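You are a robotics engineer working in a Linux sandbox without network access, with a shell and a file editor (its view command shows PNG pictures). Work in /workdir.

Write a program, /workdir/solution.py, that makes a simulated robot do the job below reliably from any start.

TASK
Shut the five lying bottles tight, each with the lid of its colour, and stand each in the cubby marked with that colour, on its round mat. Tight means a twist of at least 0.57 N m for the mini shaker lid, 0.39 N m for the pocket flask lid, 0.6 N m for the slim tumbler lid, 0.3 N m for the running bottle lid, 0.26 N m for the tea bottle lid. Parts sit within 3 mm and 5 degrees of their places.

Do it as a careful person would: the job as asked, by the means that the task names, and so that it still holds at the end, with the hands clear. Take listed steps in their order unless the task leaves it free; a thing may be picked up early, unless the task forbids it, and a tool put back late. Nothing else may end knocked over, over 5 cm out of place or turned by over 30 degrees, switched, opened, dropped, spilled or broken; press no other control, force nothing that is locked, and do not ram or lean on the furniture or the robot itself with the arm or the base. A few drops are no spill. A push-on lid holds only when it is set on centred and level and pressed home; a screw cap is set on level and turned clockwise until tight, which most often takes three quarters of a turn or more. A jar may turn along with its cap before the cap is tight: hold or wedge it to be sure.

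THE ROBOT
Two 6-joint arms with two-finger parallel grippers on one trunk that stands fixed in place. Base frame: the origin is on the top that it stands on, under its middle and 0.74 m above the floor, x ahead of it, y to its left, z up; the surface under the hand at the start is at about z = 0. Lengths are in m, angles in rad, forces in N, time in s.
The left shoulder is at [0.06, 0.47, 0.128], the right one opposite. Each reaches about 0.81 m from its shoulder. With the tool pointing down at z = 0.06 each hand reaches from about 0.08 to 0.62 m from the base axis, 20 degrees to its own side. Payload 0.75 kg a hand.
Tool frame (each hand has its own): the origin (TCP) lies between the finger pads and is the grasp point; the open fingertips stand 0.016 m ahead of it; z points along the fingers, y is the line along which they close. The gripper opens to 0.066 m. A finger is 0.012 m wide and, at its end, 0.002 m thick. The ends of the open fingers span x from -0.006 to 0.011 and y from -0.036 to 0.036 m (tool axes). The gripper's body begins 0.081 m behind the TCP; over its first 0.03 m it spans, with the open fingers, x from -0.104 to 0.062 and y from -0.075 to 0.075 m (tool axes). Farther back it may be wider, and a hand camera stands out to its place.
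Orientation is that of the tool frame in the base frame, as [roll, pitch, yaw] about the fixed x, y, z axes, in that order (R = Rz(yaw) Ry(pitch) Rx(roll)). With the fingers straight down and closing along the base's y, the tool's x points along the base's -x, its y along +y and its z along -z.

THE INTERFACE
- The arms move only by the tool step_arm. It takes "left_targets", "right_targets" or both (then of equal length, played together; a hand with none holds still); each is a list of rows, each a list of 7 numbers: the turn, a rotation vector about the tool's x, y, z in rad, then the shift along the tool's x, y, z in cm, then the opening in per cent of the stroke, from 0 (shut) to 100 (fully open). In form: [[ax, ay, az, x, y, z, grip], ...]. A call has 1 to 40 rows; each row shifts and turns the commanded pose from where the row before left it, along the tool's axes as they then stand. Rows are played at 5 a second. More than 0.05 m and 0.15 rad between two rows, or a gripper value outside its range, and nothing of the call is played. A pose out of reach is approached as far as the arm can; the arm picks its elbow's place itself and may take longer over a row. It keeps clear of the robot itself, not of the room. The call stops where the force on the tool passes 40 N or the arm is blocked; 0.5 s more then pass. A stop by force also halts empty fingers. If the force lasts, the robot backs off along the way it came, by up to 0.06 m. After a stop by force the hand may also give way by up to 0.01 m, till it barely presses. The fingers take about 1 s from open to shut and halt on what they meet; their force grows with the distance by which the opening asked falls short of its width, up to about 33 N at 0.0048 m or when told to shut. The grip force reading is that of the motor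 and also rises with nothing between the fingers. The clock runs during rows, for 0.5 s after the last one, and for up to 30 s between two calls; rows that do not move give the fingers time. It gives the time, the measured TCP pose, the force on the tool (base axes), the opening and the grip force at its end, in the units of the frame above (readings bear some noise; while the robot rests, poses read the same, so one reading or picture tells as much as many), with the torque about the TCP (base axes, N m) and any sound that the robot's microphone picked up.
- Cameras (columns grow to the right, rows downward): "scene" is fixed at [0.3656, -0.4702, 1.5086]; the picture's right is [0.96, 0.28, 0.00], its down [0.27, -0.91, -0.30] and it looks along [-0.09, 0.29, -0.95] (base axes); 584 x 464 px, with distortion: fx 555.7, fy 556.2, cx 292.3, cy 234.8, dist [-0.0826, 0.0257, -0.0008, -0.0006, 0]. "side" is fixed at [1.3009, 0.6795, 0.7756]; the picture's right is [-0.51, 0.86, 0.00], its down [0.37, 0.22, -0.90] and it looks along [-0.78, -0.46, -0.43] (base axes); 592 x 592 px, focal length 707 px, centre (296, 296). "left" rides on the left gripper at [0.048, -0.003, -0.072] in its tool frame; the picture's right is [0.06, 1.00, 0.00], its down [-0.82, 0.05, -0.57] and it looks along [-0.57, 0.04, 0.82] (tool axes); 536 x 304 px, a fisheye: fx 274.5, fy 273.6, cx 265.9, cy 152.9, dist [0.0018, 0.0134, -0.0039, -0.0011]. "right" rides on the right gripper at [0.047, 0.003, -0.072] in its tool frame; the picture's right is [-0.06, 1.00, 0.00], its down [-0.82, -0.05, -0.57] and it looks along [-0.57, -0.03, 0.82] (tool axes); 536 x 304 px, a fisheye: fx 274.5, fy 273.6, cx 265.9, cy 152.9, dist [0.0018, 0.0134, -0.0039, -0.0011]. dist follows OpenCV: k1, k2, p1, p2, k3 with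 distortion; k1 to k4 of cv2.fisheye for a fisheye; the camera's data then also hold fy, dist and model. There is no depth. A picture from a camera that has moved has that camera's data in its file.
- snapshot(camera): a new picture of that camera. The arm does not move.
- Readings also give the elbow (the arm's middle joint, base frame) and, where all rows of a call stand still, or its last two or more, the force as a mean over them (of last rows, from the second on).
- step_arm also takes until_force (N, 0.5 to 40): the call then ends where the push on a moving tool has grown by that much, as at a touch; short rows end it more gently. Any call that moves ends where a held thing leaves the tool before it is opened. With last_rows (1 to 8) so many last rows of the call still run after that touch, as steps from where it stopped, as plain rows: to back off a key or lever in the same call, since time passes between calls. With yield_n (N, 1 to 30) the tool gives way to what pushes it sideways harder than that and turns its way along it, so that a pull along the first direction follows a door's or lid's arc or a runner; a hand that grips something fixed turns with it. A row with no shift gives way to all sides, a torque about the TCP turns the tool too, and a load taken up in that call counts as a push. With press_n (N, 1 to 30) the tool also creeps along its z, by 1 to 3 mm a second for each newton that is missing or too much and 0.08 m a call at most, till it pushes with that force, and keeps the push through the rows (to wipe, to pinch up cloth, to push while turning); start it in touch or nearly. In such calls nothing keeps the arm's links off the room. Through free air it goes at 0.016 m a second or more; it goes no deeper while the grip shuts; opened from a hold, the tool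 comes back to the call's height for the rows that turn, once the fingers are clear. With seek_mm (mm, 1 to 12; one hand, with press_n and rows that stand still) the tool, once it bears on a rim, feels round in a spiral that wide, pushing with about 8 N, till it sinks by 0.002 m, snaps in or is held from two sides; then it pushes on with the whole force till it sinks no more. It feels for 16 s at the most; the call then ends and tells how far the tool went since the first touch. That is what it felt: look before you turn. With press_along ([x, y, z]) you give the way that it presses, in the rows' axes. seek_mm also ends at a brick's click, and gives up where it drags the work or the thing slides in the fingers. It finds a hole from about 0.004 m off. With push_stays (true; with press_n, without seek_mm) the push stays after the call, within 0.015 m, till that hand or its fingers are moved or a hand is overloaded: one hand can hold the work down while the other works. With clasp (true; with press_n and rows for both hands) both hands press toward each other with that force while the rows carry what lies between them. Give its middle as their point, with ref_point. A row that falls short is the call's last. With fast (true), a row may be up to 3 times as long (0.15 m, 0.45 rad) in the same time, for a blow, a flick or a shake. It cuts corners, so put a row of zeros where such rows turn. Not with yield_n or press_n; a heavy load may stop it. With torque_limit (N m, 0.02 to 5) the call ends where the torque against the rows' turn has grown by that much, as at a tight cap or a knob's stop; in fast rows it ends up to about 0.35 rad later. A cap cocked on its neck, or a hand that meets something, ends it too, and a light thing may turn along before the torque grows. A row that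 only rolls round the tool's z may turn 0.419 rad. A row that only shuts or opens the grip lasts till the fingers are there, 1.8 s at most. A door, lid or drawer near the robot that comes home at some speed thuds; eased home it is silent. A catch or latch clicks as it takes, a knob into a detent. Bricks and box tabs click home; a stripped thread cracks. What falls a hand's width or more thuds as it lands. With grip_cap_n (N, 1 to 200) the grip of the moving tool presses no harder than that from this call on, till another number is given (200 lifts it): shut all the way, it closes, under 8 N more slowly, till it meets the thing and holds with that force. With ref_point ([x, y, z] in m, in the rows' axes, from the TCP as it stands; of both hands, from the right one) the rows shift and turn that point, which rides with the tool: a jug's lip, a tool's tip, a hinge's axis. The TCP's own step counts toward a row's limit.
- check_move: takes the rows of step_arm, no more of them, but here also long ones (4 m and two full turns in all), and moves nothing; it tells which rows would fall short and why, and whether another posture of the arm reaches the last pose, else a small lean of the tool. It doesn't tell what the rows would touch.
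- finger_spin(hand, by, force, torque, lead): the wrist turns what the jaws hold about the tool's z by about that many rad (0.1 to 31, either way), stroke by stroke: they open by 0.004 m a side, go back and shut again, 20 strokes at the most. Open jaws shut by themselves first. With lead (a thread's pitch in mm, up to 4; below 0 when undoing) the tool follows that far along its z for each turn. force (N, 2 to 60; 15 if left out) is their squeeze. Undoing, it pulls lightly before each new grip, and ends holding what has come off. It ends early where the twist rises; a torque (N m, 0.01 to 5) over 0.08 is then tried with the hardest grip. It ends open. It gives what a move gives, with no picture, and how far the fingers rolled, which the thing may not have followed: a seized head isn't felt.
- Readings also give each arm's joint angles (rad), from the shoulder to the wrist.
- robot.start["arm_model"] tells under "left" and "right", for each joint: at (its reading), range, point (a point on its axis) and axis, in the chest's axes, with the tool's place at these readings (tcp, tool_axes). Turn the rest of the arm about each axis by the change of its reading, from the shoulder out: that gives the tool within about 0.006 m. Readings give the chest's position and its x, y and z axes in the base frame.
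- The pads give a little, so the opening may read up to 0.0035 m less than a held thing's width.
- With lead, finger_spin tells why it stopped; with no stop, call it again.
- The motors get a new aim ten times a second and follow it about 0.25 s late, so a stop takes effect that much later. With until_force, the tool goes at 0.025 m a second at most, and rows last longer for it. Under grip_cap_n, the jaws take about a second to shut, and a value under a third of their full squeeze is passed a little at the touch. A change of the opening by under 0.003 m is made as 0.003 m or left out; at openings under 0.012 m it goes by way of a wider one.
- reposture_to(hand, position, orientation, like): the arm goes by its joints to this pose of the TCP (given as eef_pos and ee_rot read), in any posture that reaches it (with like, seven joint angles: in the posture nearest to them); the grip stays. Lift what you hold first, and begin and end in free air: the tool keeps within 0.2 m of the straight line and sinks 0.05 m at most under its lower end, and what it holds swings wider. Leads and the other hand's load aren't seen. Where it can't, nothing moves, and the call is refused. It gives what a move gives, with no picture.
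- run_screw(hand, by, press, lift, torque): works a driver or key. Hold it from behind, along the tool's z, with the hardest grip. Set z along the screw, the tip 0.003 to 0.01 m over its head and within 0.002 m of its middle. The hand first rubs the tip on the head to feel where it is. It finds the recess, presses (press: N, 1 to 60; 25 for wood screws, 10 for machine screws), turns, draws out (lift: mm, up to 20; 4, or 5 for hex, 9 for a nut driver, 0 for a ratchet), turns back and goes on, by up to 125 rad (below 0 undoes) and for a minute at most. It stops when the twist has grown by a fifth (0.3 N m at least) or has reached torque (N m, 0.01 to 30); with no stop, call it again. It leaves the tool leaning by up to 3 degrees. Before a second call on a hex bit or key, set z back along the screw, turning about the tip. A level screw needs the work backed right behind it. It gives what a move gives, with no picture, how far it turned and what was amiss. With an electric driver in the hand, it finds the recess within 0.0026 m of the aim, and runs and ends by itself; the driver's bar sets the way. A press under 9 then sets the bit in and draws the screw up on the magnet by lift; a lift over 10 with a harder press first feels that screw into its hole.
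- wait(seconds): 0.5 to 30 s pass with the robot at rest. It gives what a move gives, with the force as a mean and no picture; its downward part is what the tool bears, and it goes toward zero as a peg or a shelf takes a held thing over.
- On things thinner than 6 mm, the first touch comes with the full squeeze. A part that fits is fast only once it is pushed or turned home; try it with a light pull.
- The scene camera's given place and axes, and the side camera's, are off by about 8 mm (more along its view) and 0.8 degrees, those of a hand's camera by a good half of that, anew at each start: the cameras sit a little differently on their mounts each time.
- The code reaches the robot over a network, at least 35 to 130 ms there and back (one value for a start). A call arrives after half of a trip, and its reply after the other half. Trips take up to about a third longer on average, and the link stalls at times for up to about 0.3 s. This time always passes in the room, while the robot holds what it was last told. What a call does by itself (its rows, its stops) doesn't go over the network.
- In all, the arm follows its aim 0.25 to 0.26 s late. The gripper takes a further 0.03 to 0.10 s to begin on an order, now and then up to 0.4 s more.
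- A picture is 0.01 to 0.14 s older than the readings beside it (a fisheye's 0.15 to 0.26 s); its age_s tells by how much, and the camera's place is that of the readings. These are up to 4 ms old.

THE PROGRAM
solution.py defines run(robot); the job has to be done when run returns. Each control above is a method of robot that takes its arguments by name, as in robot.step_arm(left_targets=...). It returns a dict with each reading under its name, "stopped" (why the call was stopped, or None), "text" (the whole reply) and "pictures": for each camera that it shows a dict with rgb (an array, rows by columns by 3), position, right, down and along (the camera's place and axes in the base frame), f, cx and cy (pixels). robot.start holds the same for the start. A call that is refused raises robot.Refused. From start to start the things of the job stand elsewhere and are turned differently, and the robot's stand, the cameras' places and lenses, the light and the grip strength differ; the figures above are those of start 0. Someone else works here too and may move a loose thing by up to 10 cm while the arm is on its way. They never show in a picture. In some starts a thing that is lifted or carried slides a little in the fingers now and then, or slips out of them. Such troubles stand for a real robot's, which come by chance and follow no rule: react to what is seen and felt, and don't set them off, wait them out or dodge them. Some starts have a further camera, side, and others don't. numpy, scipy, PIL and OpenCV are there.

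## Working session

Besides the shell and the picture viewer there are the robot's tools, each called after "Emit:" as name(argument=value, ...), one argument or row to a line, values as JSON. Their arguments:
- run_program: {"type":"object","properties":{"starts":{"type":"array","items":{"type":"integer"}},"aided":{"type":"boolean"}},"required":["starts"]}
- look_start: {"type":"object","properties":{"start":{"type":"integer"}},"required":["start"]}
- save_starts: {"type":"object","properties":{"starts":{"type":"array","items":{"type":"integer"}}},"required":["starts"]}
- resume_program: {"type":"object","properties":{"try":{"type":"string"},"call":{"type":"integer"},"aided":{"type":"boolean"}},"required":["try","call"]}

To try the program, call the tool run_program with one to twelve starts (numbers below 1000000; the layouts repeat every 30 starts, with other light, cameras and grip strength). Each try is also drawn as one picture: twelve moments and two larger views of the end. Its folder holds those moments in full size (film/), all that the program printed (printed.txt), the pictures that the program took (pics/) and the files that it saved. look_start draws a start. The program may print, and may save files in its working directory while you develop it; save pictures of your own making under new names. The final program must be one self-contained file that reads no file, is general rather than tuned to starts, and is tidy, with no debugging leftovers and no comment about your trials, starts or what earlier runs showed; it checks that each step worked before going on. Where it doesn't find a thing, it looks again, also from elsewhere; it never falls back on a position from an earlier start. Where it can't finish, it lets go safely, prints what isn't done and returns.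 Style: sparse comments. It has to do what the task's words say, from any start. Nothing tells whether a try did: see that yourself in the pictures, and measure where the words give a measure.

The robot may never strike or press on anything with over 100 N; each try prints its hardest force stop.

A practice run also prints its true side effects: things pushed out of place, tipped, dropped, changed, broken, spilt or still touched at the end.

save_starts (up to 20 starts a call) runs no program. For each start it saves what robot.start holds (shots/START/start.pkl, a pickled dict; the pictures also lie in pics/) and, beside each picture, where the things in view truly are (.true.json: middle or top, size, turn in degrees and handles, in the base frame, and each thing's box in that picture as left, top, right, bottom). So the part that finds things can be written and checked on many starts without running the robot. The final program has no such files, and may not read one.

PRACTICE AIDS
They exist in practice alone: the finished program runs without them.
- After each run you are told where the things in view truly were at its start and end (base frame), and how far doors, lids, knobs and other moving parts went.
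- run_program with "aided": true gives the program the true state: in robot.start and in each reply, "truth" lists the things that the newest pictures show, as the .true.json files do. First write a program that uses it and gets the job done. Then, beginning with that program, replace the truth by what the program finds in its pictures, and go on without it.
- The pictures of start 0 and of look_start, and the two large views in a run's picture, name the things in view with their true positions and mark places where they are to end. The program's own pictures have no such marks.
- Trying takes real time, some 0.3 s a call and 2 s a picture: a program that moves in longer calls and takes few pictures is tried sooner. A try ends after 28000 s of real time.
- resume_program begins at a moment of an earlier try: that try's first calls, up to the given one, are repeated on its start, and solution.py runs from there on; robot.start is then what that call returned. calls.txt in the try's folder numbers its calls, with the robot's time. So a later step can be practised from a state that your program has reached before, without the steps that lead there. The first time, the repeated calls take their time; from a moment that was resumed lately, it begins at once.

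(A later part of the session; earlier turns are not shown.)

```bash
cd /workdir; cat src/10_geometry.py src/20_vision.py
```

```text
"""Screws the matching lid onto each of five lying bottles and stands it in the cubby of its colour."""
import itertools

import cv2
import numpy as np
from scipy.spatial.distance import cdist
from scipy.spatial.transform import Rotation

DEG = np.pi / 180
SIDE = {'left': 1, 'right': -1}
OTHER = {'left': 'right', 'right': 'left'}
X, Y, Z = np.eye(3)


# ---------------------------------------------------------------- geometry

def unit(v):
    return v / np.maximum(np.linalg.norm(v, axis=-1, keepdims=True), 1e-12)


def rotation(vector):
    return Rotation.from_rotvec(vector).as_matrix()


def rotvec(R):
    return Rotation.from_matrix(R).as_rotvec()


def pose(R, p):
    T = np.eye(4)
    T[:3, :3], T[:3, 3] = R, p
    return T


def shift(p):
    return pose(np.eye(3), p)


def turn(axis, angle):
    """Turn about axis 0, 1 or 2; an array of angles gives a stack of poses."""
    i, j = (axis + 1) % 3, (axis + 2) % 3
    T = np.tile(np.eye(4), np.shape(angle) + (1, 1))
    T[..., i, i] = T[..., j, j] = np.cos(angle)
    T[..., j, i] = np.sin(angle)
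    T[..., i, j] = -np.sin(angle)
    return T


def grid(*axes):
    return np.stack(np.meshgrid(*axes, indexing='ij'), -1).reshape(-1, len(axes)).T


def placed(x, y, z, yaw=0.0):
    """Level poses; arrays give a stack of them."""
    x, y, z, yaw = np.broadcast_arrays(x, y, z, yaw)
    T = turn(2, yaw)
    T[..., :3, 3] = np.stack([x, y, z], -1)
    return T


def inverse(T):
    return pose(T[:3, :3].T, -T[:3, :3].T @ T[:3, 3])


def apply(T, points):
    moved = np.asarray(points) @ np.swapaxes(T[..., :3, :3], -1, -2)
    return moved + (T[..., None, :3, 3] if np.ndim(points) > 1 else T[..., :3, 3])


def between(A, B, share):
    R = A[:3, :3] @ rotation(share * rotvec(A[:3, :3].T @ B[:3, :3]))
    return pose(R, A[:3, 3] + share * (B[:3, 3] - A[:3, 3]))


def apart(A, B):
    return np.linalg.norm(B[:3, 3] - A[:3, 3]), np.linalg.norm(rotvec(A[:3, :3].T @ B[:3, :3]))


def bearing(v):
    return np.arctan2(v[1], v[0])


def level(heading):
    return turn(2, heading)[..., :3, 0]


def twirled(T, toward):
    """T turned about its own z till its x points as nearly toward as it can."""
    local = toward @ T[:3, :3]
    return T @ turn(2, np.arctan2(local[..., 1], local[..., 0]))


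def angle_between(a, b):
    return np.arccos(np.clip(unit(a) @ unit(b), -1, 1))


def aim(p, yaw, pitch, roll=0.0):
    """Tool pose at p that heads toward yaw and dips by pitch; at roll 0 its camera is underneath."""
    return shift(p) @ turn(2, yaw) @ turn(1, np.pi / 2 + pitch) @ turn(2, roll)


# ---------------------------------------------------------------- kinematics

UPPER_ARM = np.array([0.05955, 0, 0.3])
FOREARM, HAND, OPEN = 0.3, 0.1997, 0.066
JOINT_AXIS = (2, 1, 1, 2, 1, 2)
LOW = np.array([-3.054, -1.815, 0.035, -3.054, 0.25, -3.054])  # the wrist keeps to one side of straight
HIGH = np.array([3.054, 1.221, 3.106, 3.054, 2.199, 3.054])
LINKS = [shift(p) for p in ([0, 0, 0], [0, 0, 0], UPPER_ARM, [0, 0, 0], [0, 0, FOREARM], [0, 0, HAND])]


def shoulder(side):
    return np.array([0.06, 0.47 * SIDE[side], 0.128])


def joint_signs(side):
    return np.where(np.equal(JOINT_AXIS, 2), -SIDE[side], 1)


def link_frames(side, q):
    """Frames of the six links, the tool last, for one posture or a stack of them."""
    q = np.asarray(q) * joint_signs(side)
    T, frames = shift(shoulder(side)), []
    for j in range(6):
        T = T @ LINKS[j] @ turn(JOINT_AXIS[j], q[..., j])
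        frames.append(T)
    return np.stack(frames, -3)


def forward(side, q):
    return link_frames(side, q)[..., 5, :, :]


def joint_screws(side, q):
    """One column a joint: the turn that it gives and the speed of the point at the base origin."""
    F = link_frames(side, q)
    axes = F[range(6), :3, JOINT_AXIS] * joint_signs(side)[:, None]
    return np.c_[axes, np.cross(F[:, :3, 3], axes)].T


def solve_joints(side, T):
    """Elbow-up joint angles for a tool pose or a stack of them; NaN where it is out of reach."""
    wrist = T[..., :3, 3] - HAND * T[..., :3, 2] - shoulder(side)
    heading = np.arctan2(wrist[..., 1], wrist[..., 0])
    span, upper = np.linalg.norm(wrist, axis=-1), np.linalg.norm(UPPER_ARM)
    crank = np.arctan2(UPPER_ARM[0], UPPER_ARM[2])
    with np.errstate(invalid='ignore'):
        lift = (np.arccos(wrist[..., 2] / span) - crank
                - np.arccos((upper ** 2 + span ** 2 - FOREARM ** 2) / (2 * upper * span)))
        bend = crank + np.arccos((span ** 2 - upper ** 2 - FOREARM ** 2) / (2 * upper * FOREARM))
    M = np.swapaxes(turn(2, heading) @ turn(1, lift + bend), -1, -2) @ T
    q = [heading, lift, bend, np.arctan2(M[..., 1, 2], M[..., 0, 2]),
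         np.arccos(np.clip(M[..., 2, 2], -1, 1)), np.arctan2(M[..., 2, 1], -M[..., 2, 0])]
    return np.stack(q, -1) * joint_signs(side)


def read_pose(reading, side):
    return pose(Rotation.from_euler('xyz', reading[side + '_ee_rot']).as_matrix(), reading[side + '_eef_pos'])


def read_joints(reading, side):
    """Joint angles, sharpened by the tool pose, which is read more finely."""
    q = np.delete(np.array(reading[side + '_joint angles'], float), 2)
    T, F, S = read_pose(reading, side), forward(side, q), joint_screws(side, q)
    J = np.r_[S[:3] / 7e-4, (S[3:] + np.cross(S[:3].T, F[:3, 3]).T) / 1e-4, np.eye(6) / 1e-3]
    miss = np.r_[rotvec(T[:3, :3] @ F[:3, :3].T) / 7e-4, (T[:3, 3] - F[:3, 3]) / 1e-4, np.zeros(6)]
    return q + np.linalg.lstsq(J, miss, rcond=None)[0]


# ---------------------------------------------------------------- pictures

# hue and its half range in degrees, least and most chroma, least and most brightness against the table
TINTS = {
    'blue': (241, 25, 0.28, 9, 0.08, 1.1),
    'green': (170, 19, 0.2, 9, 0.06, 9),
    'orange': (52, 16, 0.58, 9, 0.12, 9),
    'pink': (-2, 24, 0.16, 9, 0.08, 9),
    'cream': (78, 24, 0.075, 0.27, 0.36, 9),
    'wood': (61, 22, 0.2, 0.62, 0.05, 0.85),
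}


def band(x, low, high, soft):
    return np.clip(np.minimum(x - low, high - x) / soft + 0.5, 0, 1)


def colourfulness(rgb):
    """Hue and chroma as one complex number."""
    log = np.log(np.maximum(rgb, 0) + 0.03)
    return log[..., 0] - log[..., 1] + 1j * ((log[..., 0] + log[..., 1]) / 2 - log[..., 2])


def likeness(rgb, tint, faded=False):
    """How much white-balanced colours look like a tint, from 0 to 1; sheen fades a colour."""
    colour = colourfulness(rgb)
    chroma, bright = np.abs(colour), rgb.max(-1)
    if tint == 'black':
        return band(bright, -1, 0.36, 0.1) * band(chroma * (bright + 0.03), -1, 0.042, 0.02)
    if tint == 'grey':
        return band(bright, 0.5, 9, 0.1) * band(chroma, -1, 0.06, 0.03)
    hue, spread, c0, c1, v0, v1 = TINTS[tint]
    off = (np.angle(colour) / DEG - hue + 180) % 360 - 180
    c0 = max(c0 / 2, 0.075) if faded else c0
    return band(off, -spread, spread, 10) * band(chroma, c0, c1, c0 / 2) * band(bright, v0, v1, v0 / 2)


class View:
    """A picture with its lens; points are given in the camera's frame."""

    def __init__(self, picture, white=None):
        self.rgb, self.f = picture['rgb'], picture['f']
        self.K = np.array([[self.f, 0, picture['cx']], [0, picture.get('fy', self.f), picture['cy']], [0, 0, 1]])
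        self.dist = np.array(picture.get('dist', np.zeros(5)), float)
        self.fisheye = picture.get('model') == 'fisheye'
        u, _, v = np.linalg.svd(np.array([picture['right'], picture['down'], picture['along']]).T)
        self.stated = pose(u @ v, picture['position'])
        self.white = self.table_grey() if white is None else white
        self.image = (self.rgb / self.white).astype(np.float32)

    def table_grey(self):
        spots = np.mgrid[0.28:0.46:0.01, -0.5:0.5:0.01, 0:1].reshape(3, -1).T
        px = self.project(apply(inverse(self.stated), spots))
        px = px[self.inside(px)].round().astype(int)
        colours = self.rgb[px[:, 1], px[:, 0]].astype(float)
        least = colours.min(1)
        return np.median(colours[least > 0.6 * np.percentile(least, 80)], 0)

    def inside(self, px):
        return ((px >= 1) & (px <= np.array(self.rgb.shape[1::-1]) - 2)).all(-1)

    def project(self, points):
        k, xy, z = self.dist, points[..., :2], points[..., 2:]
        if self.fisheye:
            theta = np.arctan2(np.linalg.norm(xy, axis=-1, keepdims=True), z)
            xy = unit(xy) * np.where(theta < 1.5, theta * np.polyval([*k[3::-1], 1], theta ** 2), 9)
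        else:
            xy = np.clip(xy / np.maximum(z, 1e-3), -2, 2)
            r2 = (xy ** 2).sum(-1, keepdims=True)
            xy = xy * (np.polyval([k[4], k[1], k[0], 1], r2) + 2 * (xy @ k[[3, 2]])[..., None]) + r2 * k[[3, 2]]
        return xy * np.diag(self.K)[:2] + self.K[:2, 2]

    def rays(self, px):
        lens = cv2.fisheye if self.fisheye else cv2
        xy = lens.undistortPoints(np.asarray(px, float).reshape(-1, 1, 2), self.K, self.dist)[:, 0]
        return unit(np.c_[xy, np.ones(len(xy))])

    def across(self, points, normals, offsets):
        """Colours at pixel offsets along the normals of points, and whether they lie in the picture."""
        px = self.project(unit(points)[:, None] + np.asarray(offsets)[:, None] / self.f * normals[:, None])
        px = px.astype(np.float32)
        return cv2.remap(self.image, px[..., 0], px[..., 1], cv2.INTER_LINEAR), self.inside(px)

    def edges(self, points, normals, tint, reach):
        """How many pixels the border of a tint lies outside each point, and how sure that is."""
        offsets = np.arange(-reach - 3, reach + 3.1, 0.5)
        colours, seen = self.across(points, normals, offsets)
        count = len(offsets) - 12

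        def mean(first, last):
            return sum(colours[:, k:k + count] for k in range(first, last)) / (last - first)

        inner, outer = mean(0, 4), mean(9, 13)
        sure = likeness(inner, tint, tint != 'wood') * (1 - likeness(outer, tint)) * (seen[:, :count] & seen[:, 12:])
        if tint != 'black':
            sure *= band(np.abs(colourfulness(outer) / (colourfulness(inner) + 1e-6) - 1), 0.35, np.inf, 0.2)
        step = inner - outer
        # against the table, shadows blur the step in brightness, so lean on the step in colour
        shade = {'black': 0, 'cream': 0.85}.get(tint, 0.5) * (outer.mean(-1, keepdims=True) > 0.45)
        contrast = step - shade * step.mean(-1, keepdims=True)
        full = np.maximum((step * contrast).sum(-1), 1e-4)
        sharp = ((mean(4, 6) - mean(7, 9)) * contrast).sum(-1) / full
        score = sure * sharp.clip(0, 1) * np.linalg.norm(contrast, axis=-1) ** 0.5
        i = np.arange(len(points))
        j = np.argmax(score * np.exp(-0.7 * (offsets[6:-6] / reach) ** 2), 1)
        near = colours[i[:, None], j[:, None] + np.arange(3, 10)] - outer[i, j, None]
        covered = ((near * contrast[i, j, None]).sum(-1) / full[i, j, None]).clip(-0.15, 1.15)
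        sure = sure[i, j] * (sharp[i, j] > 0.3)
        if tint != 'black':
            sure = sure * (1 - likeness(outer[i, j], 'black'))
        return offsets[j + 6] + (covered.sum(1) - 3.5) / 2, sure


# ---------------------------------------------------------------- shapes
# outline(eye, f) lists (tint, points, outward normals) of the colour borders seen from eye

def outward(points, tangents, away, eye):
    normals = unit(np.cross(tangents, points - eye))
    return normals * np.sign((normals * away).sum(1))[:, None]


class Solid:
    """A body of revolution about z. Profile rows: radius, height, 1 if coloured up to the next row."""

    def __init__(self, tint, profile):
        self.tint, self.profile = tint, np.array(profile, float)
        self.radius, self.height = self.profile[:, :2].max(0)
        self.middle = Z * self.height / 2
        wide = self.profile[:-1, 2] * np.diff(self.profile[:, 1]) > 0.011
        self.painted = np.array([self.profile[:-1][wide, 1].min(), self.profile[1:][wide, 1].max()])

    def end_for_end(self, T):
        """The pose that has the coloured part in the same place, but the other way round."""
        return T @ shift(Z * (self.painted.sum() + 0.003)) @ turn(1, np.pi)

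    def hit(self, eye, rays):
        """For each ray: whether it first meets a coloured face, and how far off it meets any."""
        depth, coloured = np.full(len(rays), np.inf), np.zeros(len(rays))
        for (r0, h0, colour), (r1, h1, _) in zip(self.profile, self.profile[1:]):
            with np.errstate(all='ignore'):
                if h0 == h1:
                    t = (h0 - eye[2]) / rays[:, 2]
                    r = np.linalg.norm(eye[:2] + t[:, None] * rays[:, :2], axis=1)
                    meets = [(t, (r - r0) * (r - r1) <= 0)]
                else:
                    k = (r1 - r0) / (h1 - h0)
                    r = r0 + k * (eye[2] - h0)
                    a = (rays ** 2) @ [1, 1, -k * k]
                    b = rays @ [eye[0], eye[1], -r * k]
                    root = np.sqrt(b * b - a * (eye[:2] @ eye[:2] - r * r))
                    meets = [(t, np.abs(eye[2] + t * rays[:, 2] - (h0 + h1) / 2) <= abs(h1 - h0) / 2)
                             for t in ((-b - root) / a, (-b + root) / a)]
                for t, on_face in meets:
                    first = on_face & (t > 0) & (t < depth)
                    depth[first], coloured[first] = t[first], colour
        return coloured, depth

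    def depth(self, eye, rays):
        near = np.linalg.norm(np.cross(self.middle - eye, rays), axis=1) < np.hypot(self.radius, self.height / 2)
        depth = np.full(len(rays), np.inf)
        if near.any():
            depth[near] = self.hit(eye, rays[near])[1]
        return depth

    def blends(self, eye, rays, tint):
        """Which rays meet something of this tint, against which no border of that tint would show."""
        return np.isfinite(self.depth(eye, rays)) if tint == self.tint else False

    def girth(self, height):
        return 2 * np.interp(height, self.profile[1:-1, 1], self.profile[1:-1, 0])

    def filling(self):
        """Points well inside the coloured part."""
        low, high = self.painted + [0.004, -0.004]
        h, a = grid(np.linspace(low, high, 2 + int((high - low) / 0.02)), np.arange(8) * np.pi / 4)
        r = 0.375 * self.girth(h)
        return np.c_[r * np.cos(a), r * np.sin(a), h]

    def outline(self, eye, f):
        step = 5 * np.linalg.norm(eye - self.middle) / f
        points, tangents = [], []
        for (r0, h0, colour), (r1, h1, _) in zip(self.profile, self.profile[1:]):
            if r0 > 0:
                a = np.linspace(0, 2 * np.pi, int(np.clip(2 * np.pi * r0 / step, 24, 90)), endpoint=False) + 0.01
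                points.append(np.c_[r0 * np.cos(a), r0 * np.sin(a), h0 + 0 * a])
                tangents.append(np.c_[-np.sin(a), np.cos(a), 0 * a])
            if h0 == h1 or not colour:
                continue
            graze = (r0 + (r1 - r0) / (h1 - h0) * (eye[2] - h0)) / max(np.hypot(*eye[:2]), 1e-9)
            if abs(graze) < 1:
                count = int(np.clip(abs(h1 - h0) / step, 1, 40))
                for a in np.arctan2(eye[1], eye[0]) + np.array([1, -1]) * np.arccos(graze):
                    radial = np.array([np.cos(a), np.sin(a), 0])
                    run = (r1 - r0) * radial + (h1 - h0) * Z
                    points.append(r0 * radial + h0 * Z + (np.arange(count)[:, None] + 0.5) / count * run)
                    tangents.append(np.tile(run, (count, 1)))
        points = np.vstack(points)
        rays = unit(points - eye)
        normals = unit(np.cross(np.vstack(tangents), rays))
        probes = np.vstack([rays + px / f * normals for px in (-2.5, -0.01, 0.01, 2.5)])
        a, b, c, d = self.hit(eye, probes)[0].reshape(4, -1)
        border = (a == b) & (b != c) & (c == d)
        return [(self.tint, points[border], (normals * (b - c)[:, None])[border])]

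    def distance(self, points):
        d = np.stack([np.hypot(points[..., 0], points[..., 1]) - self.radius,
                      np.abs(points[..., 2] - self.height / 2) - self.height / 2], -1)
        return np.linalg.norm(d.clip(0), axis=-1) + d.max(-1).clip(max=0)

    def spheres(self):
        r = min(self.radius, self.height / 2)
        core = [(0, 0, h, r) for h in np.linspace(r, self.height - r, int(self.height / r))]
        rims = [((self.radius - 0.005) * np.cos(a), (self.radius - 0.005) * np.sin(a), h, 0.005)
                for a in np.arange(8) * np.pi / 4 for h in (0.005, self.height - 0.005)]
        return np.array(core + rims)


class Fingers:
    """The straight edges of the two fingers in the tool's frame."""
    CORNERS = np.array([[8.7, 0.2, 17.3], [-1.1, -0.2, 16.3], [-25.7, 6.7, -50], [18.7, 24.6, -35]]) / 1000
    middle = np.zeros(3)

    def __init__(self, width):
        self.width = width

    def outline(self, eye, f):
        found = []
        for mirror in (1, -1):
            P = (self.CORNERS + Y * self.width / 2) * [1, mirror, 1]
            for i, j, count in ((0, 1, 8), (1, 2, 20), (0, 3, 20)):
                points = np.linspace(P[i], P[j], count + 5)[2:-3]
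                found.append((points, outward(points, P[j] - P[i], points - P.mean(0), eye)))
        return [('black', *map(np.vstack, zip(*found)))]


class Balls:
    """Spheres round an arm, as something that hides things."""
    T, tint = np.eye(4), 'black'

    def __init__(self, centres, radii):
        self.centres, self.radii, self.shape = centres, radii, self

    def depth(self, eye, rays):
        along = rays @ (self.centres - eye).T
        beyond = ((self.centres - eye) ** 2).sum(1) - self.radii ** 2
        with np.errstate(invalid='ignore'):
            t = along - np.sqrt(along ** 2 - beyond)
        return np.where(t > 0.02, t, np.inf).min(1)

    def blends(self, eye, rays, tint):
        return False


class Rack:
    """The row of cubbies; its origin is on the table under the middle mat, x out of the openings."""
    PITCH, MAT, FLOOR, TOP, BOARD = 0.12785, 0.038, 0.012, 0.234, 0.012
    BACK, FRONT, LIP, HALF = -0.0565, 0.0355, 0.048, 0.3255
    TAG_HALF, TAG_DEPTH = 0.035, 0.0327
    middle, tint = np.zeros(3), 'wood'

    def __init__(self, order):
        self.order = order
        walls = [((self.BACK, y - self.BOARD / 2, 0), (self.FRONT, y + self.BOARD / 2, self.TOP))
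                 for y in (np.arange(6) - 2.5) * self.PITCH]
        self.boxes = np.array(walls + [
            ((self.BACK, -self.HALF, 0), (self.LIP, self.HALF, self.FLOOR)),
            ((self.BACK, -self.HALF, self.TOP - self.BOARD), (self.FRONT, self.HALF, self.TOP)),
            ((self.BACK, -self.HALF, 0), (self.BACK + self.BOARD, self.HALF, self.TOP))])

    def mat(self, tint):
        return np.array([0, (self.order.index(tint) - 2) * self.PITCH, self.FLOOR])

    def depth(self, eye, rays):
        with np.errstate(all='ignore'):
            t = (self.boxes - eye) / rays[:, None, None]
        enter, leave = t.min(2).max(-1), t.max(2).min(-1)
        return np.where((enter < leave) & (enter > 0), enter, np.inf).min(1)

    def blends(self, eye, rays, tint):
        if tint not in self.order:
            return False
        mat = self.mat(tint)
        floor = eye + rays * (mat[2] - eye[2]) / np.minimum(rays[:, 2:], -1e-6)
        return np.linalg.norm(floor - mat, axis=1) < self.MAT + 0.004

    def outline(self, eye, f):
        found = []
        a = np.arange(40) * np.pi / 20
        ring = np.c_[np.cos(a), np.sin(a), 0 * a]
        k = np.linspace(-0.8, 0.8, 6)
        tag = np.r_[np.c_[0 * k - 1, k, 0 * k], np.c_[k, 0 * k + 1, 0 * k], np.c_[k, 0 * k - 1, 0 * k]]
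        for tint in self.order:
            points = self.mat(tint) + self.MAT * ring
            free = np.all([self.depth(eye, unit(p - eye)) > np.linalg.norm(p - eye, axis=1) - 0.003
                           for p in (points, points + 0.005 * ring)], 0)
            found.append((tint, points[free], outward(points, np.cross(Z, ring), ring, eye)[free]))
            if eye[2] > self.TOP + 0.05:
                centre = [self.FRONT - self.TAG_DEPTH / 2, self.mat(tint)[1], self.TOP]
                points, away = centre + tag * [self.TAG_DEPTH / 2, self.TAG_HALF, 0], np.trunc(tag)
                found.append((tint, points, outward(points, np.cross(Z, away), away, eye)))
        lines = [((x, -self.HALF, z), (x, self.HALF, z), 40) for x, z in (
            (self.LIP, 0), (self.LIP, self.FLOOR), (self.BACK, 0), (self.BACK, self.TOP), (self.FRONT, self.TOP))]
        for y in (-self.HALF, self.HALF):
            lines += [((self.BACK, y, z), (self.FRONT, y, z), 8) for z in (0, self.TOP)]
            lines += [((x, y, 0), (x, y, self.TOP), 8) for x in (self.BACK, self.FRONT)]
        points = np.vstack([np.linspace(p, q, n + 2)[1:-1] for p, q, n in lines])
        rays = unit(points - eye)
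        normals = unit(np.cross(np.vstack([np.tile(np.subtract(q, p), (n, 1)) for p, q, n in lines]), rays))
        b, c = (np.isfinite(self.depth(eye, rays + px / f * normals)) for px in (-0.4, 0.4))
        return found + [('wood', points[b != c], (normals * (1.0 * b - c)[:, None])[b != c])]

    def distance(self, points):
        d = np.abs(points[..., None, :] - self.boxes.mean(1)) - np.ptp(self.boxes, axis=1) / 2
        return (np.linalg.norm(d.clip(0), axis=-1) + d.max(-1).clip(max=0)).min(-1)


class Model:
    """Sizes of one bottle and its lid, given in mm, and the twist that shuts it."""
    NECK, FOOT, BEVEL = 0.0206, 0.0078, 0.001
    lead, travel = 0.004 / (2 * np.pi), 0.006  # how far the lid sinks in a radian, and in all

    def __init__(self, name, tint, twist, steel, bottle, lid):
        self.name, self.tint, self.twist, self.steel = name, tint, twist, steel
        r, neck, length, slope = np.array(bottle) / 1000
        lid_r, self.skirt, boss_r, boss_h, cover = np.array(lid) / 1000
        self.neck, self.seat = neck, length - cover
        bare = 0 if steel else 1
        foot = [(0, 0, 0), (r, 0, 0), (r, self.FOOT, 1)] if steel else [(0, 0, 1), (r, 0, 1)]
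        body = foot + [(r, length - self.NECK - slope, 1), (neck, length - self.NECK, bare)]
        boss = [(boss_r, self.skirt, bare), (boss_r, self.skirt + boss_h, bare)] if boss_r else []
        lid = [(lid_r, 0, 1), (lid_r, self.skirt - self.BEVEL, 1), (lid_r - self.BEVEL, self.skirt, 1),
               *boss, (0, self.skirt + boss_h, 1)]
        self.bottle = Solid(tint, body + [(neck, length, bare), (0, length, bare)])
        self.lid = Solid(tint, [(0, 0, 1)] + lid)
        self.shut = Solid(tint, body + [(neck, self.seat, 1)] + [(a, h + self.seat, c) for a, h, c in lid])


# bottle: radius, neck radius, length, shoulder height
# lid: radius, height, radius and height of the boss on its top, depth of the neck in it when shut
MODELS = {m.tint: m for m in (
    Model('mini shaker', 'pink', 0.57, False, (27, 23.2, 145, 2), (28.2, 23.3, 0, 0, 16)),
    Model('pocket flask', 'blue', 0.39, True, (23.65, 19.3, 158.3, 3.3), (23.6, 31.6, 12.45, 0.9, 16)),
    Model('slim tumbler', 'cream', 0.6, True, (27.2, 23.3, 135.5, 3.4), (27.4, 25.5, 0, 0, 16)),
    Model('running bottle', 'green', 0.3, False, (25.5, 16.1, 158, 13.7), (21.6, 25.7, 7.5, 9, 16)),
    Model('tea bottle', 'orange', 0.26, True, (25.6, 20.75, 150.1, 3.5), (25.05, 27.8, 14, 0.7, 16)))}
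```

```bash
cd /workdir; cat src/30_world.py src/40_motion.py
```

```text
# ---------------------------------------------------------------- estimate of the scene

def about(point):
    """Maps a twist about the base origin to the same twist about point."""
    M = np.eye(6)
    M[3:, :3] = np.cross(point, np.eye(3))
    return M


class Belief:
    """Mean and covariance of all that is estimated."""

    def __init__(self):
        self.x, self.P = np.zeros(0), np.zeros((0, 0))

    def add(self, sigma):
        slots = len(self.x) + np.arange(len(sigma))
        self.x, self.P = np.pad(self.x, (0, len(sigma))), np.pad(self.P, (0, len(sigma)))
        self.loosen(slots, sigma)
        return slots

    def copy(self):
        return self.x.copy(), self.P.copy()

    def restore(self, copy):
        self.x, self.P = (a.copy() for a in copy)

    def loosen(self, slots, sigma, keep=1.0):
        keep = np.broadcast_to(keep, len(slots))
        self.x[slots] *= keep
        self.P[slots] *= keep[:, None]
        self.P[:, slots] *= keep
        self.P[slots, slots] += np.square(sigma)

    def learn(self, J, miss, sigma, gate=np.inf):
        """Takes in a measurement, unless it lies more than gate deviations off."""
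        trust = np.linalg.inv(J @ self.P @ J.T + np.eye(len(J)) * np.square(sigma))
        if miss @ trust @ miss < gate ** 2:
            gain = self.P @ J.T @ trust
            self.x, self.P = self.x + gain @ miss, self.P - gain @ J @ self.P


class Frame:
    """An uncertain pose, fixed in the room or riding on a parent; sigma lists three turns, then three shifts."""

    def __init__(self, belief, T, sigma, parent=None, shape=None):
        self.belief, self.slots, self.shape = belief, belief.add(np.zeros(6)), shape
        self.put(T, sigma, parent)

    def put(self, T, sigma, parent=None, pivot=None):
        self.rest, self.parent, self.pivot = T, parent, T[:3, 3] if pivot is None else pivot
        self.belief.loosen(self.slots, sigma, 0.0)

    def loosen(self, sigma):
        self.belief.loosen(self.slots, sigma)

    @property
    def local(self):
        x = self.belief.x[self.slots]
        return pose(rotation(x[:3]), self.pivot + x[3:]) @ shift(-self.pivot) @ self.rest

    @property
    def T(self):
        return self.parent.T @ self.local if self.parent else self.local

    def motion(self):
        """The twist of this frame for a change of each estimated number."""
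        J = self.parent.motion() if self.parent else np.zeros((6, len(self.belief.x)))
        base = self.parent.T if self.parent else np.eye(4)
        pivot = apply(base, self.pivot + self.belief.x[self.slots[3:]])
        J[:, self.slots] += about(-pivot) @ np.kron(np.eye(2), base[:3, :3])
        return J


class Linkage:
    """Where an arm truly is: its readings plus fixed offsets, the play of the gears and a rest that wanders."""
    OFFSET = np.array([0.6, 1, 1, 1.5, 2, 3]) * DEG
    WANDER = np.array([0.12, 0.12, 0.15, 0.15, 0.2, 0.2]) * DEG
    PLAY = np.array([0.17, 0, 0, 0, 0, 0]) * DEG
    PLAY_SIGMA = np.array([0.15, 0.1, 0.1, 0.15, 0.15, 0.2]) * DEG

    def __init__(self, belief, side, reading):
        self.belief, self.side = belief, side
        self.offset, self.wander, self.play = (belief.add(s) for s in (self.OFFSET, self.WANDER, self.PLAY_SIGMA))
        belief.x[self.play] = self.PLAY
        self.read, self.flank = read_joints(reading, side), np.zeros(6)

    def advance(self, postures):
        for q in postures:
            step = q - self.read
            self.flank = np.clip(self.flank + step / (0.3 * DEG), -1, 1)
            keep = np.exp(-np.abs(step) / 0.15 - np.abs(step[:5]).sum() / 0.6)
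            self.belief.loosen(self.wander, self.WANDER * np.sqrt(1 - keep ** 2), keep)
            self.read = q

    @property
    def error(self):
        x = self.belief.x
        return x[self.offset] + x[self.wander] - self.flank * x[self.play]

    @property
    def q(self):
        return self.read + self.error

    @property
    def T(self):
        return forward(self.side, self.q)

    def motion(self):
        J, screws = np.zeros((6, len(self.belief.x))), joint_screws(self.side, self.q)
        J[:, self.offset] = J[:, self.wander] = screws
        J[:, self.play] = -screws * self.flank
        return J


def unhidden(eye, points, scenery, tint=None):
    """Which points nothing hides from eye; given a tint, also with nothing of that tint behind them."""
    free, distance = np.ones(len(points), bool), np.linalg.norm(points - eye, axis=1)
    for T, shape in scenery:
        sight = apply(inverse(T), eye), unit(points - eye) @ T[:3, :3]
        free &= (shape.depth(*sight) > distance - 0.002) & np.logical_not(shape.blends(*sight, tint))
    return free


class Sighting:
    """The colour borders of one thing as measured in one picture."""
    MISFIT = np.array([0.15 * DEG] * 3 + [0.00025] * 3)

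    def __init__(self, view, camera, thing, scenery, reach=None):
        belief, Tc, To = thing.belief, camera.T, thing.T
        M, centre = inverse(Tc) @ To, apply(To, thing.shape.middle)
        self.J = about(centre) @ (thing.motion() - camera.motion())
        scenery = [(other.T, other.shape) for other in scenery if other is not thing]
        parts = []
        for tint, points, normals in thing.shape.outline(inverse(M)[:3, 3], view.f):
            seen = view.inside(view.project(apply(M, points)))
            if seen.any():
                seen[seen] = unhidden(Tc[:3, 3], apply(To, points[seen]), scenery, tint)
            if seen.any():
                parts.append((tint, apply(M, points[seen]), normals[seen] @ M[:3, :3].T))
        self.count = sum(len(p) for _, p, _ in parts)
        if self.count < 6:
            self.count = self.support = self.against = 0
            return
        points, normals = (np.vstack([part[k] for part in parts]) for k in (1, 2))
        zoom = view.f / np.linalg.norm(points, axis=1, keepdims=True)
        pull = normals @ Tc[:3, :3].T * zoom
        self.A = np.c_[np.cross(apply(Tc, points) - centre, pull), pull]
        self.noise = np.hypot(0.5, 0.0003 * np.median(zoom))
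        self.least = 8 * np.sqrt(0.5 * self.noise)
        spread = np.sqrt(np.einsum('ij,jk,ik->i', self.A, self.J @ belief.P @ self.J.T, self.A).max())
        self.reach = float(np.clip(3 * spread + 2 if reach is None else reach, self.least, 45))
        self.miss, self.sure = map(np.concatenate, zip(*[view.edges(p, n, t, self.reach) for t, p, n in parts]))
        inner, _ = view.across(points, normals, [-3])
        self.support = self.sure @ (np.abs(self.miss) < 2.4 * self.noise)
        self.against = (likeness(inner[:, 0], 'grey') @ (self.sure < 0.3)
                        + self.sure @ (np.abs(self.miss) > 3.5 * self.noise))
        self.pixels = view.project(points)

    def information(self, change, scale):
        scale = max(scale, 1.5 * self.noise)
        weight = self.sure / (1 + ((self.miss - self.A @ (self.J @ change)) / scale) ** 2) / (scale / 1.5) ** 2
        A = np.c_[self.A, self.miss]
        swell = weight @ A  # all borders may be seen too far out or in together
        N = A.T @ (weight[:, None] * A) - np.outer(swell, swell) / (weight.sum() + self.noise ** -2)
        N = np.linalg.solve(np.eye(6) + N[:6, :6] * self.MISFIT ** 2, N[:6])
        return self.J.T @ N[:, :6] @ self.J, self.J.T @ N[:, 6]


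def fit(view, camera, things, scenery=()):
    """Moves the belief till the things' outlines match the picture; gives the sightings."""
    belief = camera.belief
    prior, P = belief.x.copy(), belief.P
    sightings = {t: s for t in things for s in [Sighting(view, camera, t, scenery)] if s.count}
    settled = 0
    while sightings and settled < 2:
        settled += all(s.reach < 1.1 * s.least for s in sightings.values())
        change = np.zeros(len(prior))
        for share in (0.5, 0.25, 0.15):
            H, g = map(sum, zip(*[s.information(change, share * s.reach) for s in sightings.values()]))
            P = np.linalg.solve(np.eye(len(prior)) + belief.P @ H, belief.P)
            change = prior + P @ (g + H @ (belief.x - prior)) - belief.x
        belief.x = belief.x + change
        sightings = {t: s for t, old in sightings.items()
                     for s in [Sighting(view, camera, t, scenery, 0.6 * old.reach)] if s.count}
    belief.P = (P + P.T) / 2
    return sightings


# ---------------------------------------------------------------- clearance and routes

class Trouble(Exception):
    """A step did not go as it should."""


def arm_cover():
    """Spheres round the links, in mm: link, x, y, z, radius, and the way they slide as the fingers open."""
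    rows = []
    for s in (1, -1):
        rows += [(1, 60, 22 * s, 300, 31, 0), (1, 25, 20 * s, 295, 28, 0)]
        rows += [(2, 0, (28 - 22 * t) * s, 200 * t, 23, 0) for t in np.linspace(0.2, 1, 5)]
        rows += [(3, 3, 10 * s, z, 26, 0) for z in (235, 268, 300)]
        rows += [(5, x, y * s, -92, 20, 0) for x in (-12, 8) for y in (20, 57)]
        rows += [(5, -97, 10 * s, -111, 17, 0), (5, -75, 10 * s, -119, 16, 0)]
        rows += [(5, x, y * s, z, r, s) for x, y, z, r in (
            (4, 0, 12, 4.5), (4, 2, 3, 6), (2, 4.5, -10, 8), (-7, 10, -27, 9), (9, 10, -27, 9),
            (-14, 14, -48, 12), (15, 14, -48, 12), (0, 16, -66, 17))]
    rows += [(1, 0, 0, z, 26, 0) for z in range(130, 280, 24)]
    rows += [(4, 0, 0, 35, 32, 0), (5, 0, 0, -140, 30, 0), (5, -8, 0, -105, 33, 0), (5, -48, 0, -118, 16, 0),
             (5, 50, 0, -80, 14, 0), (5, 30, 0, -82, 16, 0)]
    rows = np.array(rows)
    return rows[:, 0].astype(int), rows[:, 1:4] / 1000, rows[:, 4] / 1000, rows[:, 5]


COVER_LINK, COVER_AT, COVER_RADIUS, COVER_SLIDE = arm_cover()


def arm_spheres(side, q, width):
    F = link_frames(side, q)[..., COVER_LINK, :3, :]
    at = COVER_AT + np.outer(COVER_SLIDE, Y) * width / 2
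    return np.einsum('...ij,...j->...i', F[..., :3], at) + F[..., 3], COVER_RADIUS


class Space:
    """How far one arm and its load stay from the table, the rack, the things and the other arm."""
    SPAN = 0.67

    def __init__(self, side, width, rack, things, other=None, load=None):
        self.side, self.width, self.other = side, width, other
        self.rack, self.things = (inverse(rack.T), rack.shape), [(inverse(T), shape) for T, shape in things]
        self.load = np.zeros((0, 4))
        if load:
            T, shape = load
            self.load = np.c_[apply(T, shape.spheres()[:, :3]), shape.spheres()[:, 3]]

    def gap(self, postures, landing=False):
        """At a landing the fingers and the load are meant to come near the table or the cubby's floor."""
        postures = np.asarray(postures)
        gaps = np.full(postures.shape[:-1], -1.0)
        valid = ((postures > LOW) & (postures < HIGH)).all(-1)
        q = postures[valid]
        if len(q):
            gaps[valid] = np.concatenate([self.measure(q[k:k + 300], landing) for k in range(0, len(q), 300)])
        return gaps

    def measure(self, q, landing):
        centres, radii = arm_spheres(self.side, q, self.width)
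        centres = np.concatenate([centres, apply(forward(self.side, q), self.load[:, :3])], 1)
        radii, carried = np.r_[radii, self.load[:, 3]], np.ones(len(self.load), bool)
        raised = centres + Z * 0.03 * (landing & np.r_[COVER_SLIDE != 0, carried] & (centres[..., 2] < 0.06))[..., None]
        near = [raised[..., 2], self.SPAN - np.abs(centres[..., 1]), self.rack[1].distance(apply(self.rack[0], raised))]
        near += [shape.distance(apply(T, centres)) for T, shape in self.things]
        foot = np.linalg.norm(centres[..., :2] - shoulder(self.side)[:2], axis=-1) - 0.12
        near.append(np.where(np.r_[COVER_LINK > 2, carried], foot, 1))
        if self.other:
            near.append((cdist(centres.reshape(-1, 3), self.other[0]) - self.other[1]).min(1).reshape(len(q), -1))
        return (np.min(near, 0) - radii).min(1)

    def rating(self, poses, stretch=0.75):
        """The gap at landing poses, less a charge for a stretched arm and for joints near their ends."""
        q = solve_joints(self.side, poses)
        spare = np.minimum(q - LOW, HIGH - q).min(-1)
        charge = 0.25 * (stretch - q[..., 2]).clip(0) ** 2 + 0.1 * (0.12 - spare).clip(0)
        gap = self.gap(q, True)
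        return np.minimum(gap, 0.02 + 0.05 * (gap - 0.02)) - np.nan_to_num(charge)


def fill(corners, step=0.03):
    """Postures along the straight joint-space legs between corners."""
    legs = [np.linspace(a, b, 1 + max(1, int(np.ceil((np.abs(b - a) * REACH).max() / step / REACH[0]))))[1:]
            for a, b in zip(corners, corners[1:])]
    return np.vstack([corners[:1]] + legs)


REACH = np.array([0.55, 0.55, 0.45, 0.25, 0.25, 0.12])  # about how far a radian of each joint moves the hand


def route(space, start, goal, margin=0.025, keep_low=False):
    """A short way between two postures, bent by two random corners where the straight one is not clear."""
    if not followable(np.array([goal, goal])):
        raise Trouble('out of the reach of the %s arm' % space.side)
    ends = space.gap([start, goal])
    rng = np.random.default_rng(0)
    best, least = None, np.inf
    spread = np.array([1, 1, 1, 1.5, 1.2, 1.5])
    corners = np.array([start + (goal - start) / 3, goal + (start - goal) / 3])

    def cost(pair):
        path = fill([start, *pair, goal], 0.04)
        run = np.r_[0, np.cumsum(np.linalg.norm(np.diff(path, axis=0) * REACH, axis=1))]
        wanted = np.minimum(margin, np.minimum(ends[0] + 0.25 * run, ends[1] + 0.25 * (run[-1] - run)) - 0.002)
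        short = (wanted - space.gap(path)).clip(0)
        height = forward(space.side, path)[:, 2, 3].mean() * 3 * keep_low
        return run[-1] + height + 30 * short.max() + 5 * short.mean() * len(path) ** 0.5, short.max(), path

    for attempt in range(700):
        scale = rng.choice([0.05, 0.12, 0.3, 0.6])
        pair = corners + (attempt > 0) * scale * spread * rng.normal(size=(2, 6)) * (rng.random((2, 6)) < 0.5)
        if attempt % 10 == 1:
            pair = np.array([start, goal]) + rng.random() * np.array([0, -0.5, -0.1, 0, 0, 0])
        pair = pair.clip(LOW + 0.02, HIGH - 0.02)
        value, short, path = cost(pair)
        if value < least:
            corners, least, best = pair, value, (short, path)
        if best[0] == 0 and (attempt >= 120 or attempt == 0 and not keep_low):
            break
    if best[0] > margin / 2:
        raise Trouble('no clear way for the %s arm' % space.side)
    return best[1]


def straight(side, A, B):
    distance, angle = apart(A, B)
    shares = np.linspace(0, 1, 2 + int(max(distance / 0.008, angle / 0.04)))
    return solve_joints(side, np.array([between(A, B, share) for share in shares]))


def followable(path):
    return bool(((path > LOW) & (path < HIGH)).all() and np.abs(np.diff(path, axis=0)).max() < 0.4)


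# ---------------------------------------------------------------- moving an arm

def yielding(side, q):
    """How far each joint trails its aim through friction, and how far it droops under the arm's weight."""
    weight = np.linalg.norm(link_frames(side, q)[[2, 4, 5], :2, 3] - shoulder(side)[:2], axis=1) @ [7.2, 9.3, 4]
    return np.array([4, 0.5 + 1.35 * weight, 5.5, 3, 2, 4.5]) / 1000, np.array([0, 3.8 * weight, 0, 0, 0, 0]) / 1000


class Arm:
    FINEST = np.array([0.7, 1.2, 1.5, 2, 2, 3]) / 1000

    def __init__(self, world, side):
        self.world, self.side = world, side
        self.linkage = Linkage(world.belief, side, world.reading)
        self.tool = Frame(world.belief, np.eye(4), [0, 0, 0, 0.0003, 0.0003, 0.0015], self.linkage, Fingers(self.width))
        self.flank, self.opening, self.load = np.zeros(6), 100, None

    @property
    def width(self):
        return self.world.reading[self.side + '_width']

    @property
    def twist(self):
        """The torque against a clockwise roll."""
        return -self.T[:3, 2] @ self.world.reading[self.side + '_ft_torque']

    @property
    def T(self):
        return self.tool.T

    @property
    def q(self):
        return solve_joints(self.side, self.T)

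    def spheres(self):
        return arm_spheres(self.side, self.q, self.width)

    def to_read(self, postures):
        """What the joints read when the fingers truly are where these postures put them."""
        return solve_joints(self.side, forward(self.side, postures) @ inverse(self.tool.local)) - self.linkage.error

    def call(self, control, passed=(), **arguments):
        reading = self.world.reading = getattr(self.world.robot, control)(**arguments)
        self.linkage.advance([*passed, read_joints(reading, self.side)])
        other = self.world.arms[OTHER[self.side]]
        other.linkage.advance([read_joints(reading, other.side)])
        return reading

    def play(self, postures, rest=1, **options):
        """Runs the joints through postures, aiming past them by their friction; gives the reason of a stop."""
        q, flank, aims = self.linkage.read, self.flank, []
        for posture in [q, *postures]:
            flank = np.clip(flank + (posture - q) / self.FINEST, -1, 1)
            friction, droop = yielding(self.side, posture)
            aims.append(posture + flank * friction - droop)
            q = posture
        poses = forward(self.side, np.array(aims))
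        steps = [inverse(A) @ B for A, B in zip(poses, poses[1:])] + [np.eye(4)] * rest
        rows = [np.r_[rotvec(S[:3, :3]), 100 * S[:3, 3], self.opening].round(6).tolist() for S in steps]
        stopped = self.call('step_arm', postures[:-1], **{self.side + '_targets': rows}, **options)['stopped']
        aimed = self.linkage.read if stopped or 'press_n' in options else aims[-1]
        self.flank = np.clip((aimed + droop - self.linkage.read) / friction, -1, 1)
        return stopped

    def follow(self, path, speed, **options):
        """Runs along a path of true postures, easing in and out."""
        path = self.to_read(path)
        path += np.linspace(1, 0, len(path))[:, None] * (self.linkage.read - path[0])
        poses = forward(self.side, path)
        moves = np.array([apart(A, B) for A, B in zip(poses, poses[1:])])
        ticks = np.max([moves[:, 0] / (speed / 5), moves[:, 1] / 0.085, np.abs(np.diff(path, axis=0)).max(1) / 0.13], 0)
        clock = np.r_[0, np.cumsum(ticks + 1e-6)]
        count = int(np.ceil(clock[-1] + 1.5))
        pace = np.minimum(1, np.minimum(np.arange(count) + 1, count - np.arange(count)) / 2.5)
        when = np.cumsum(pace) / pace.sum() * clock[-1]
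        postures = np.array([np.interp(when, clock, joint) for joint in path.T]).T
        for part in np.array_split(postures, 1 + count // 39):
            stopped = self.play(part, **options)
            if stopped:
                raise Trouble('the %s arm was stopped: %s' % (self.side, stopped))

    def glide(self, T, speed=0.06, **options):
        path = straight(self.side, self.T, T)
        if not followable(path):
            raise Trouble('the %s arm cannot go straight there' % self.side)
        self.follow(path, speed, **options)

    def travel(self, T, margin=0.025):
        space = self.world.space(self.side, [self.load], self.width, self.load and (self.load.local, self.load.shape), True)
        self.follow(route(space, self.q, solve_joints(self.side, T), margin, bool(self.load)), 0.13 if self.load else 0.17)

    def settle(self, T, within=0.001):
        """Nudges the arm till the tool is at T."""
        for _ in range(5):
            distance, angle = apart(self.T, T)
            if distance < within and angle < 8 * within:
                return
            self.glide(T)

    def grip(self, width):
        self.opening = min(100.0, 100 * float(width) / OPEN)
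        self.play([])

    def roll(self, angle, step, lead=0.0, **options):
        """Turns the wrist clockwise by steps, sinking by lead for each radian; gives the reason of a stop."""
        angles = np.linspace(0, angle, 2 + int(abs(angle) / step))[1:]
        postures = solve_joints(self.side, forward(self.side, self.linkage.read) @ placed(0, 0, lead * angles, angles))
        if not followable(np.vstack([self.linkage.read, postures])):
            raise Trouble('the %s wrist cannot turn that far' % self.side)
        return self.play(postures, **options)
```

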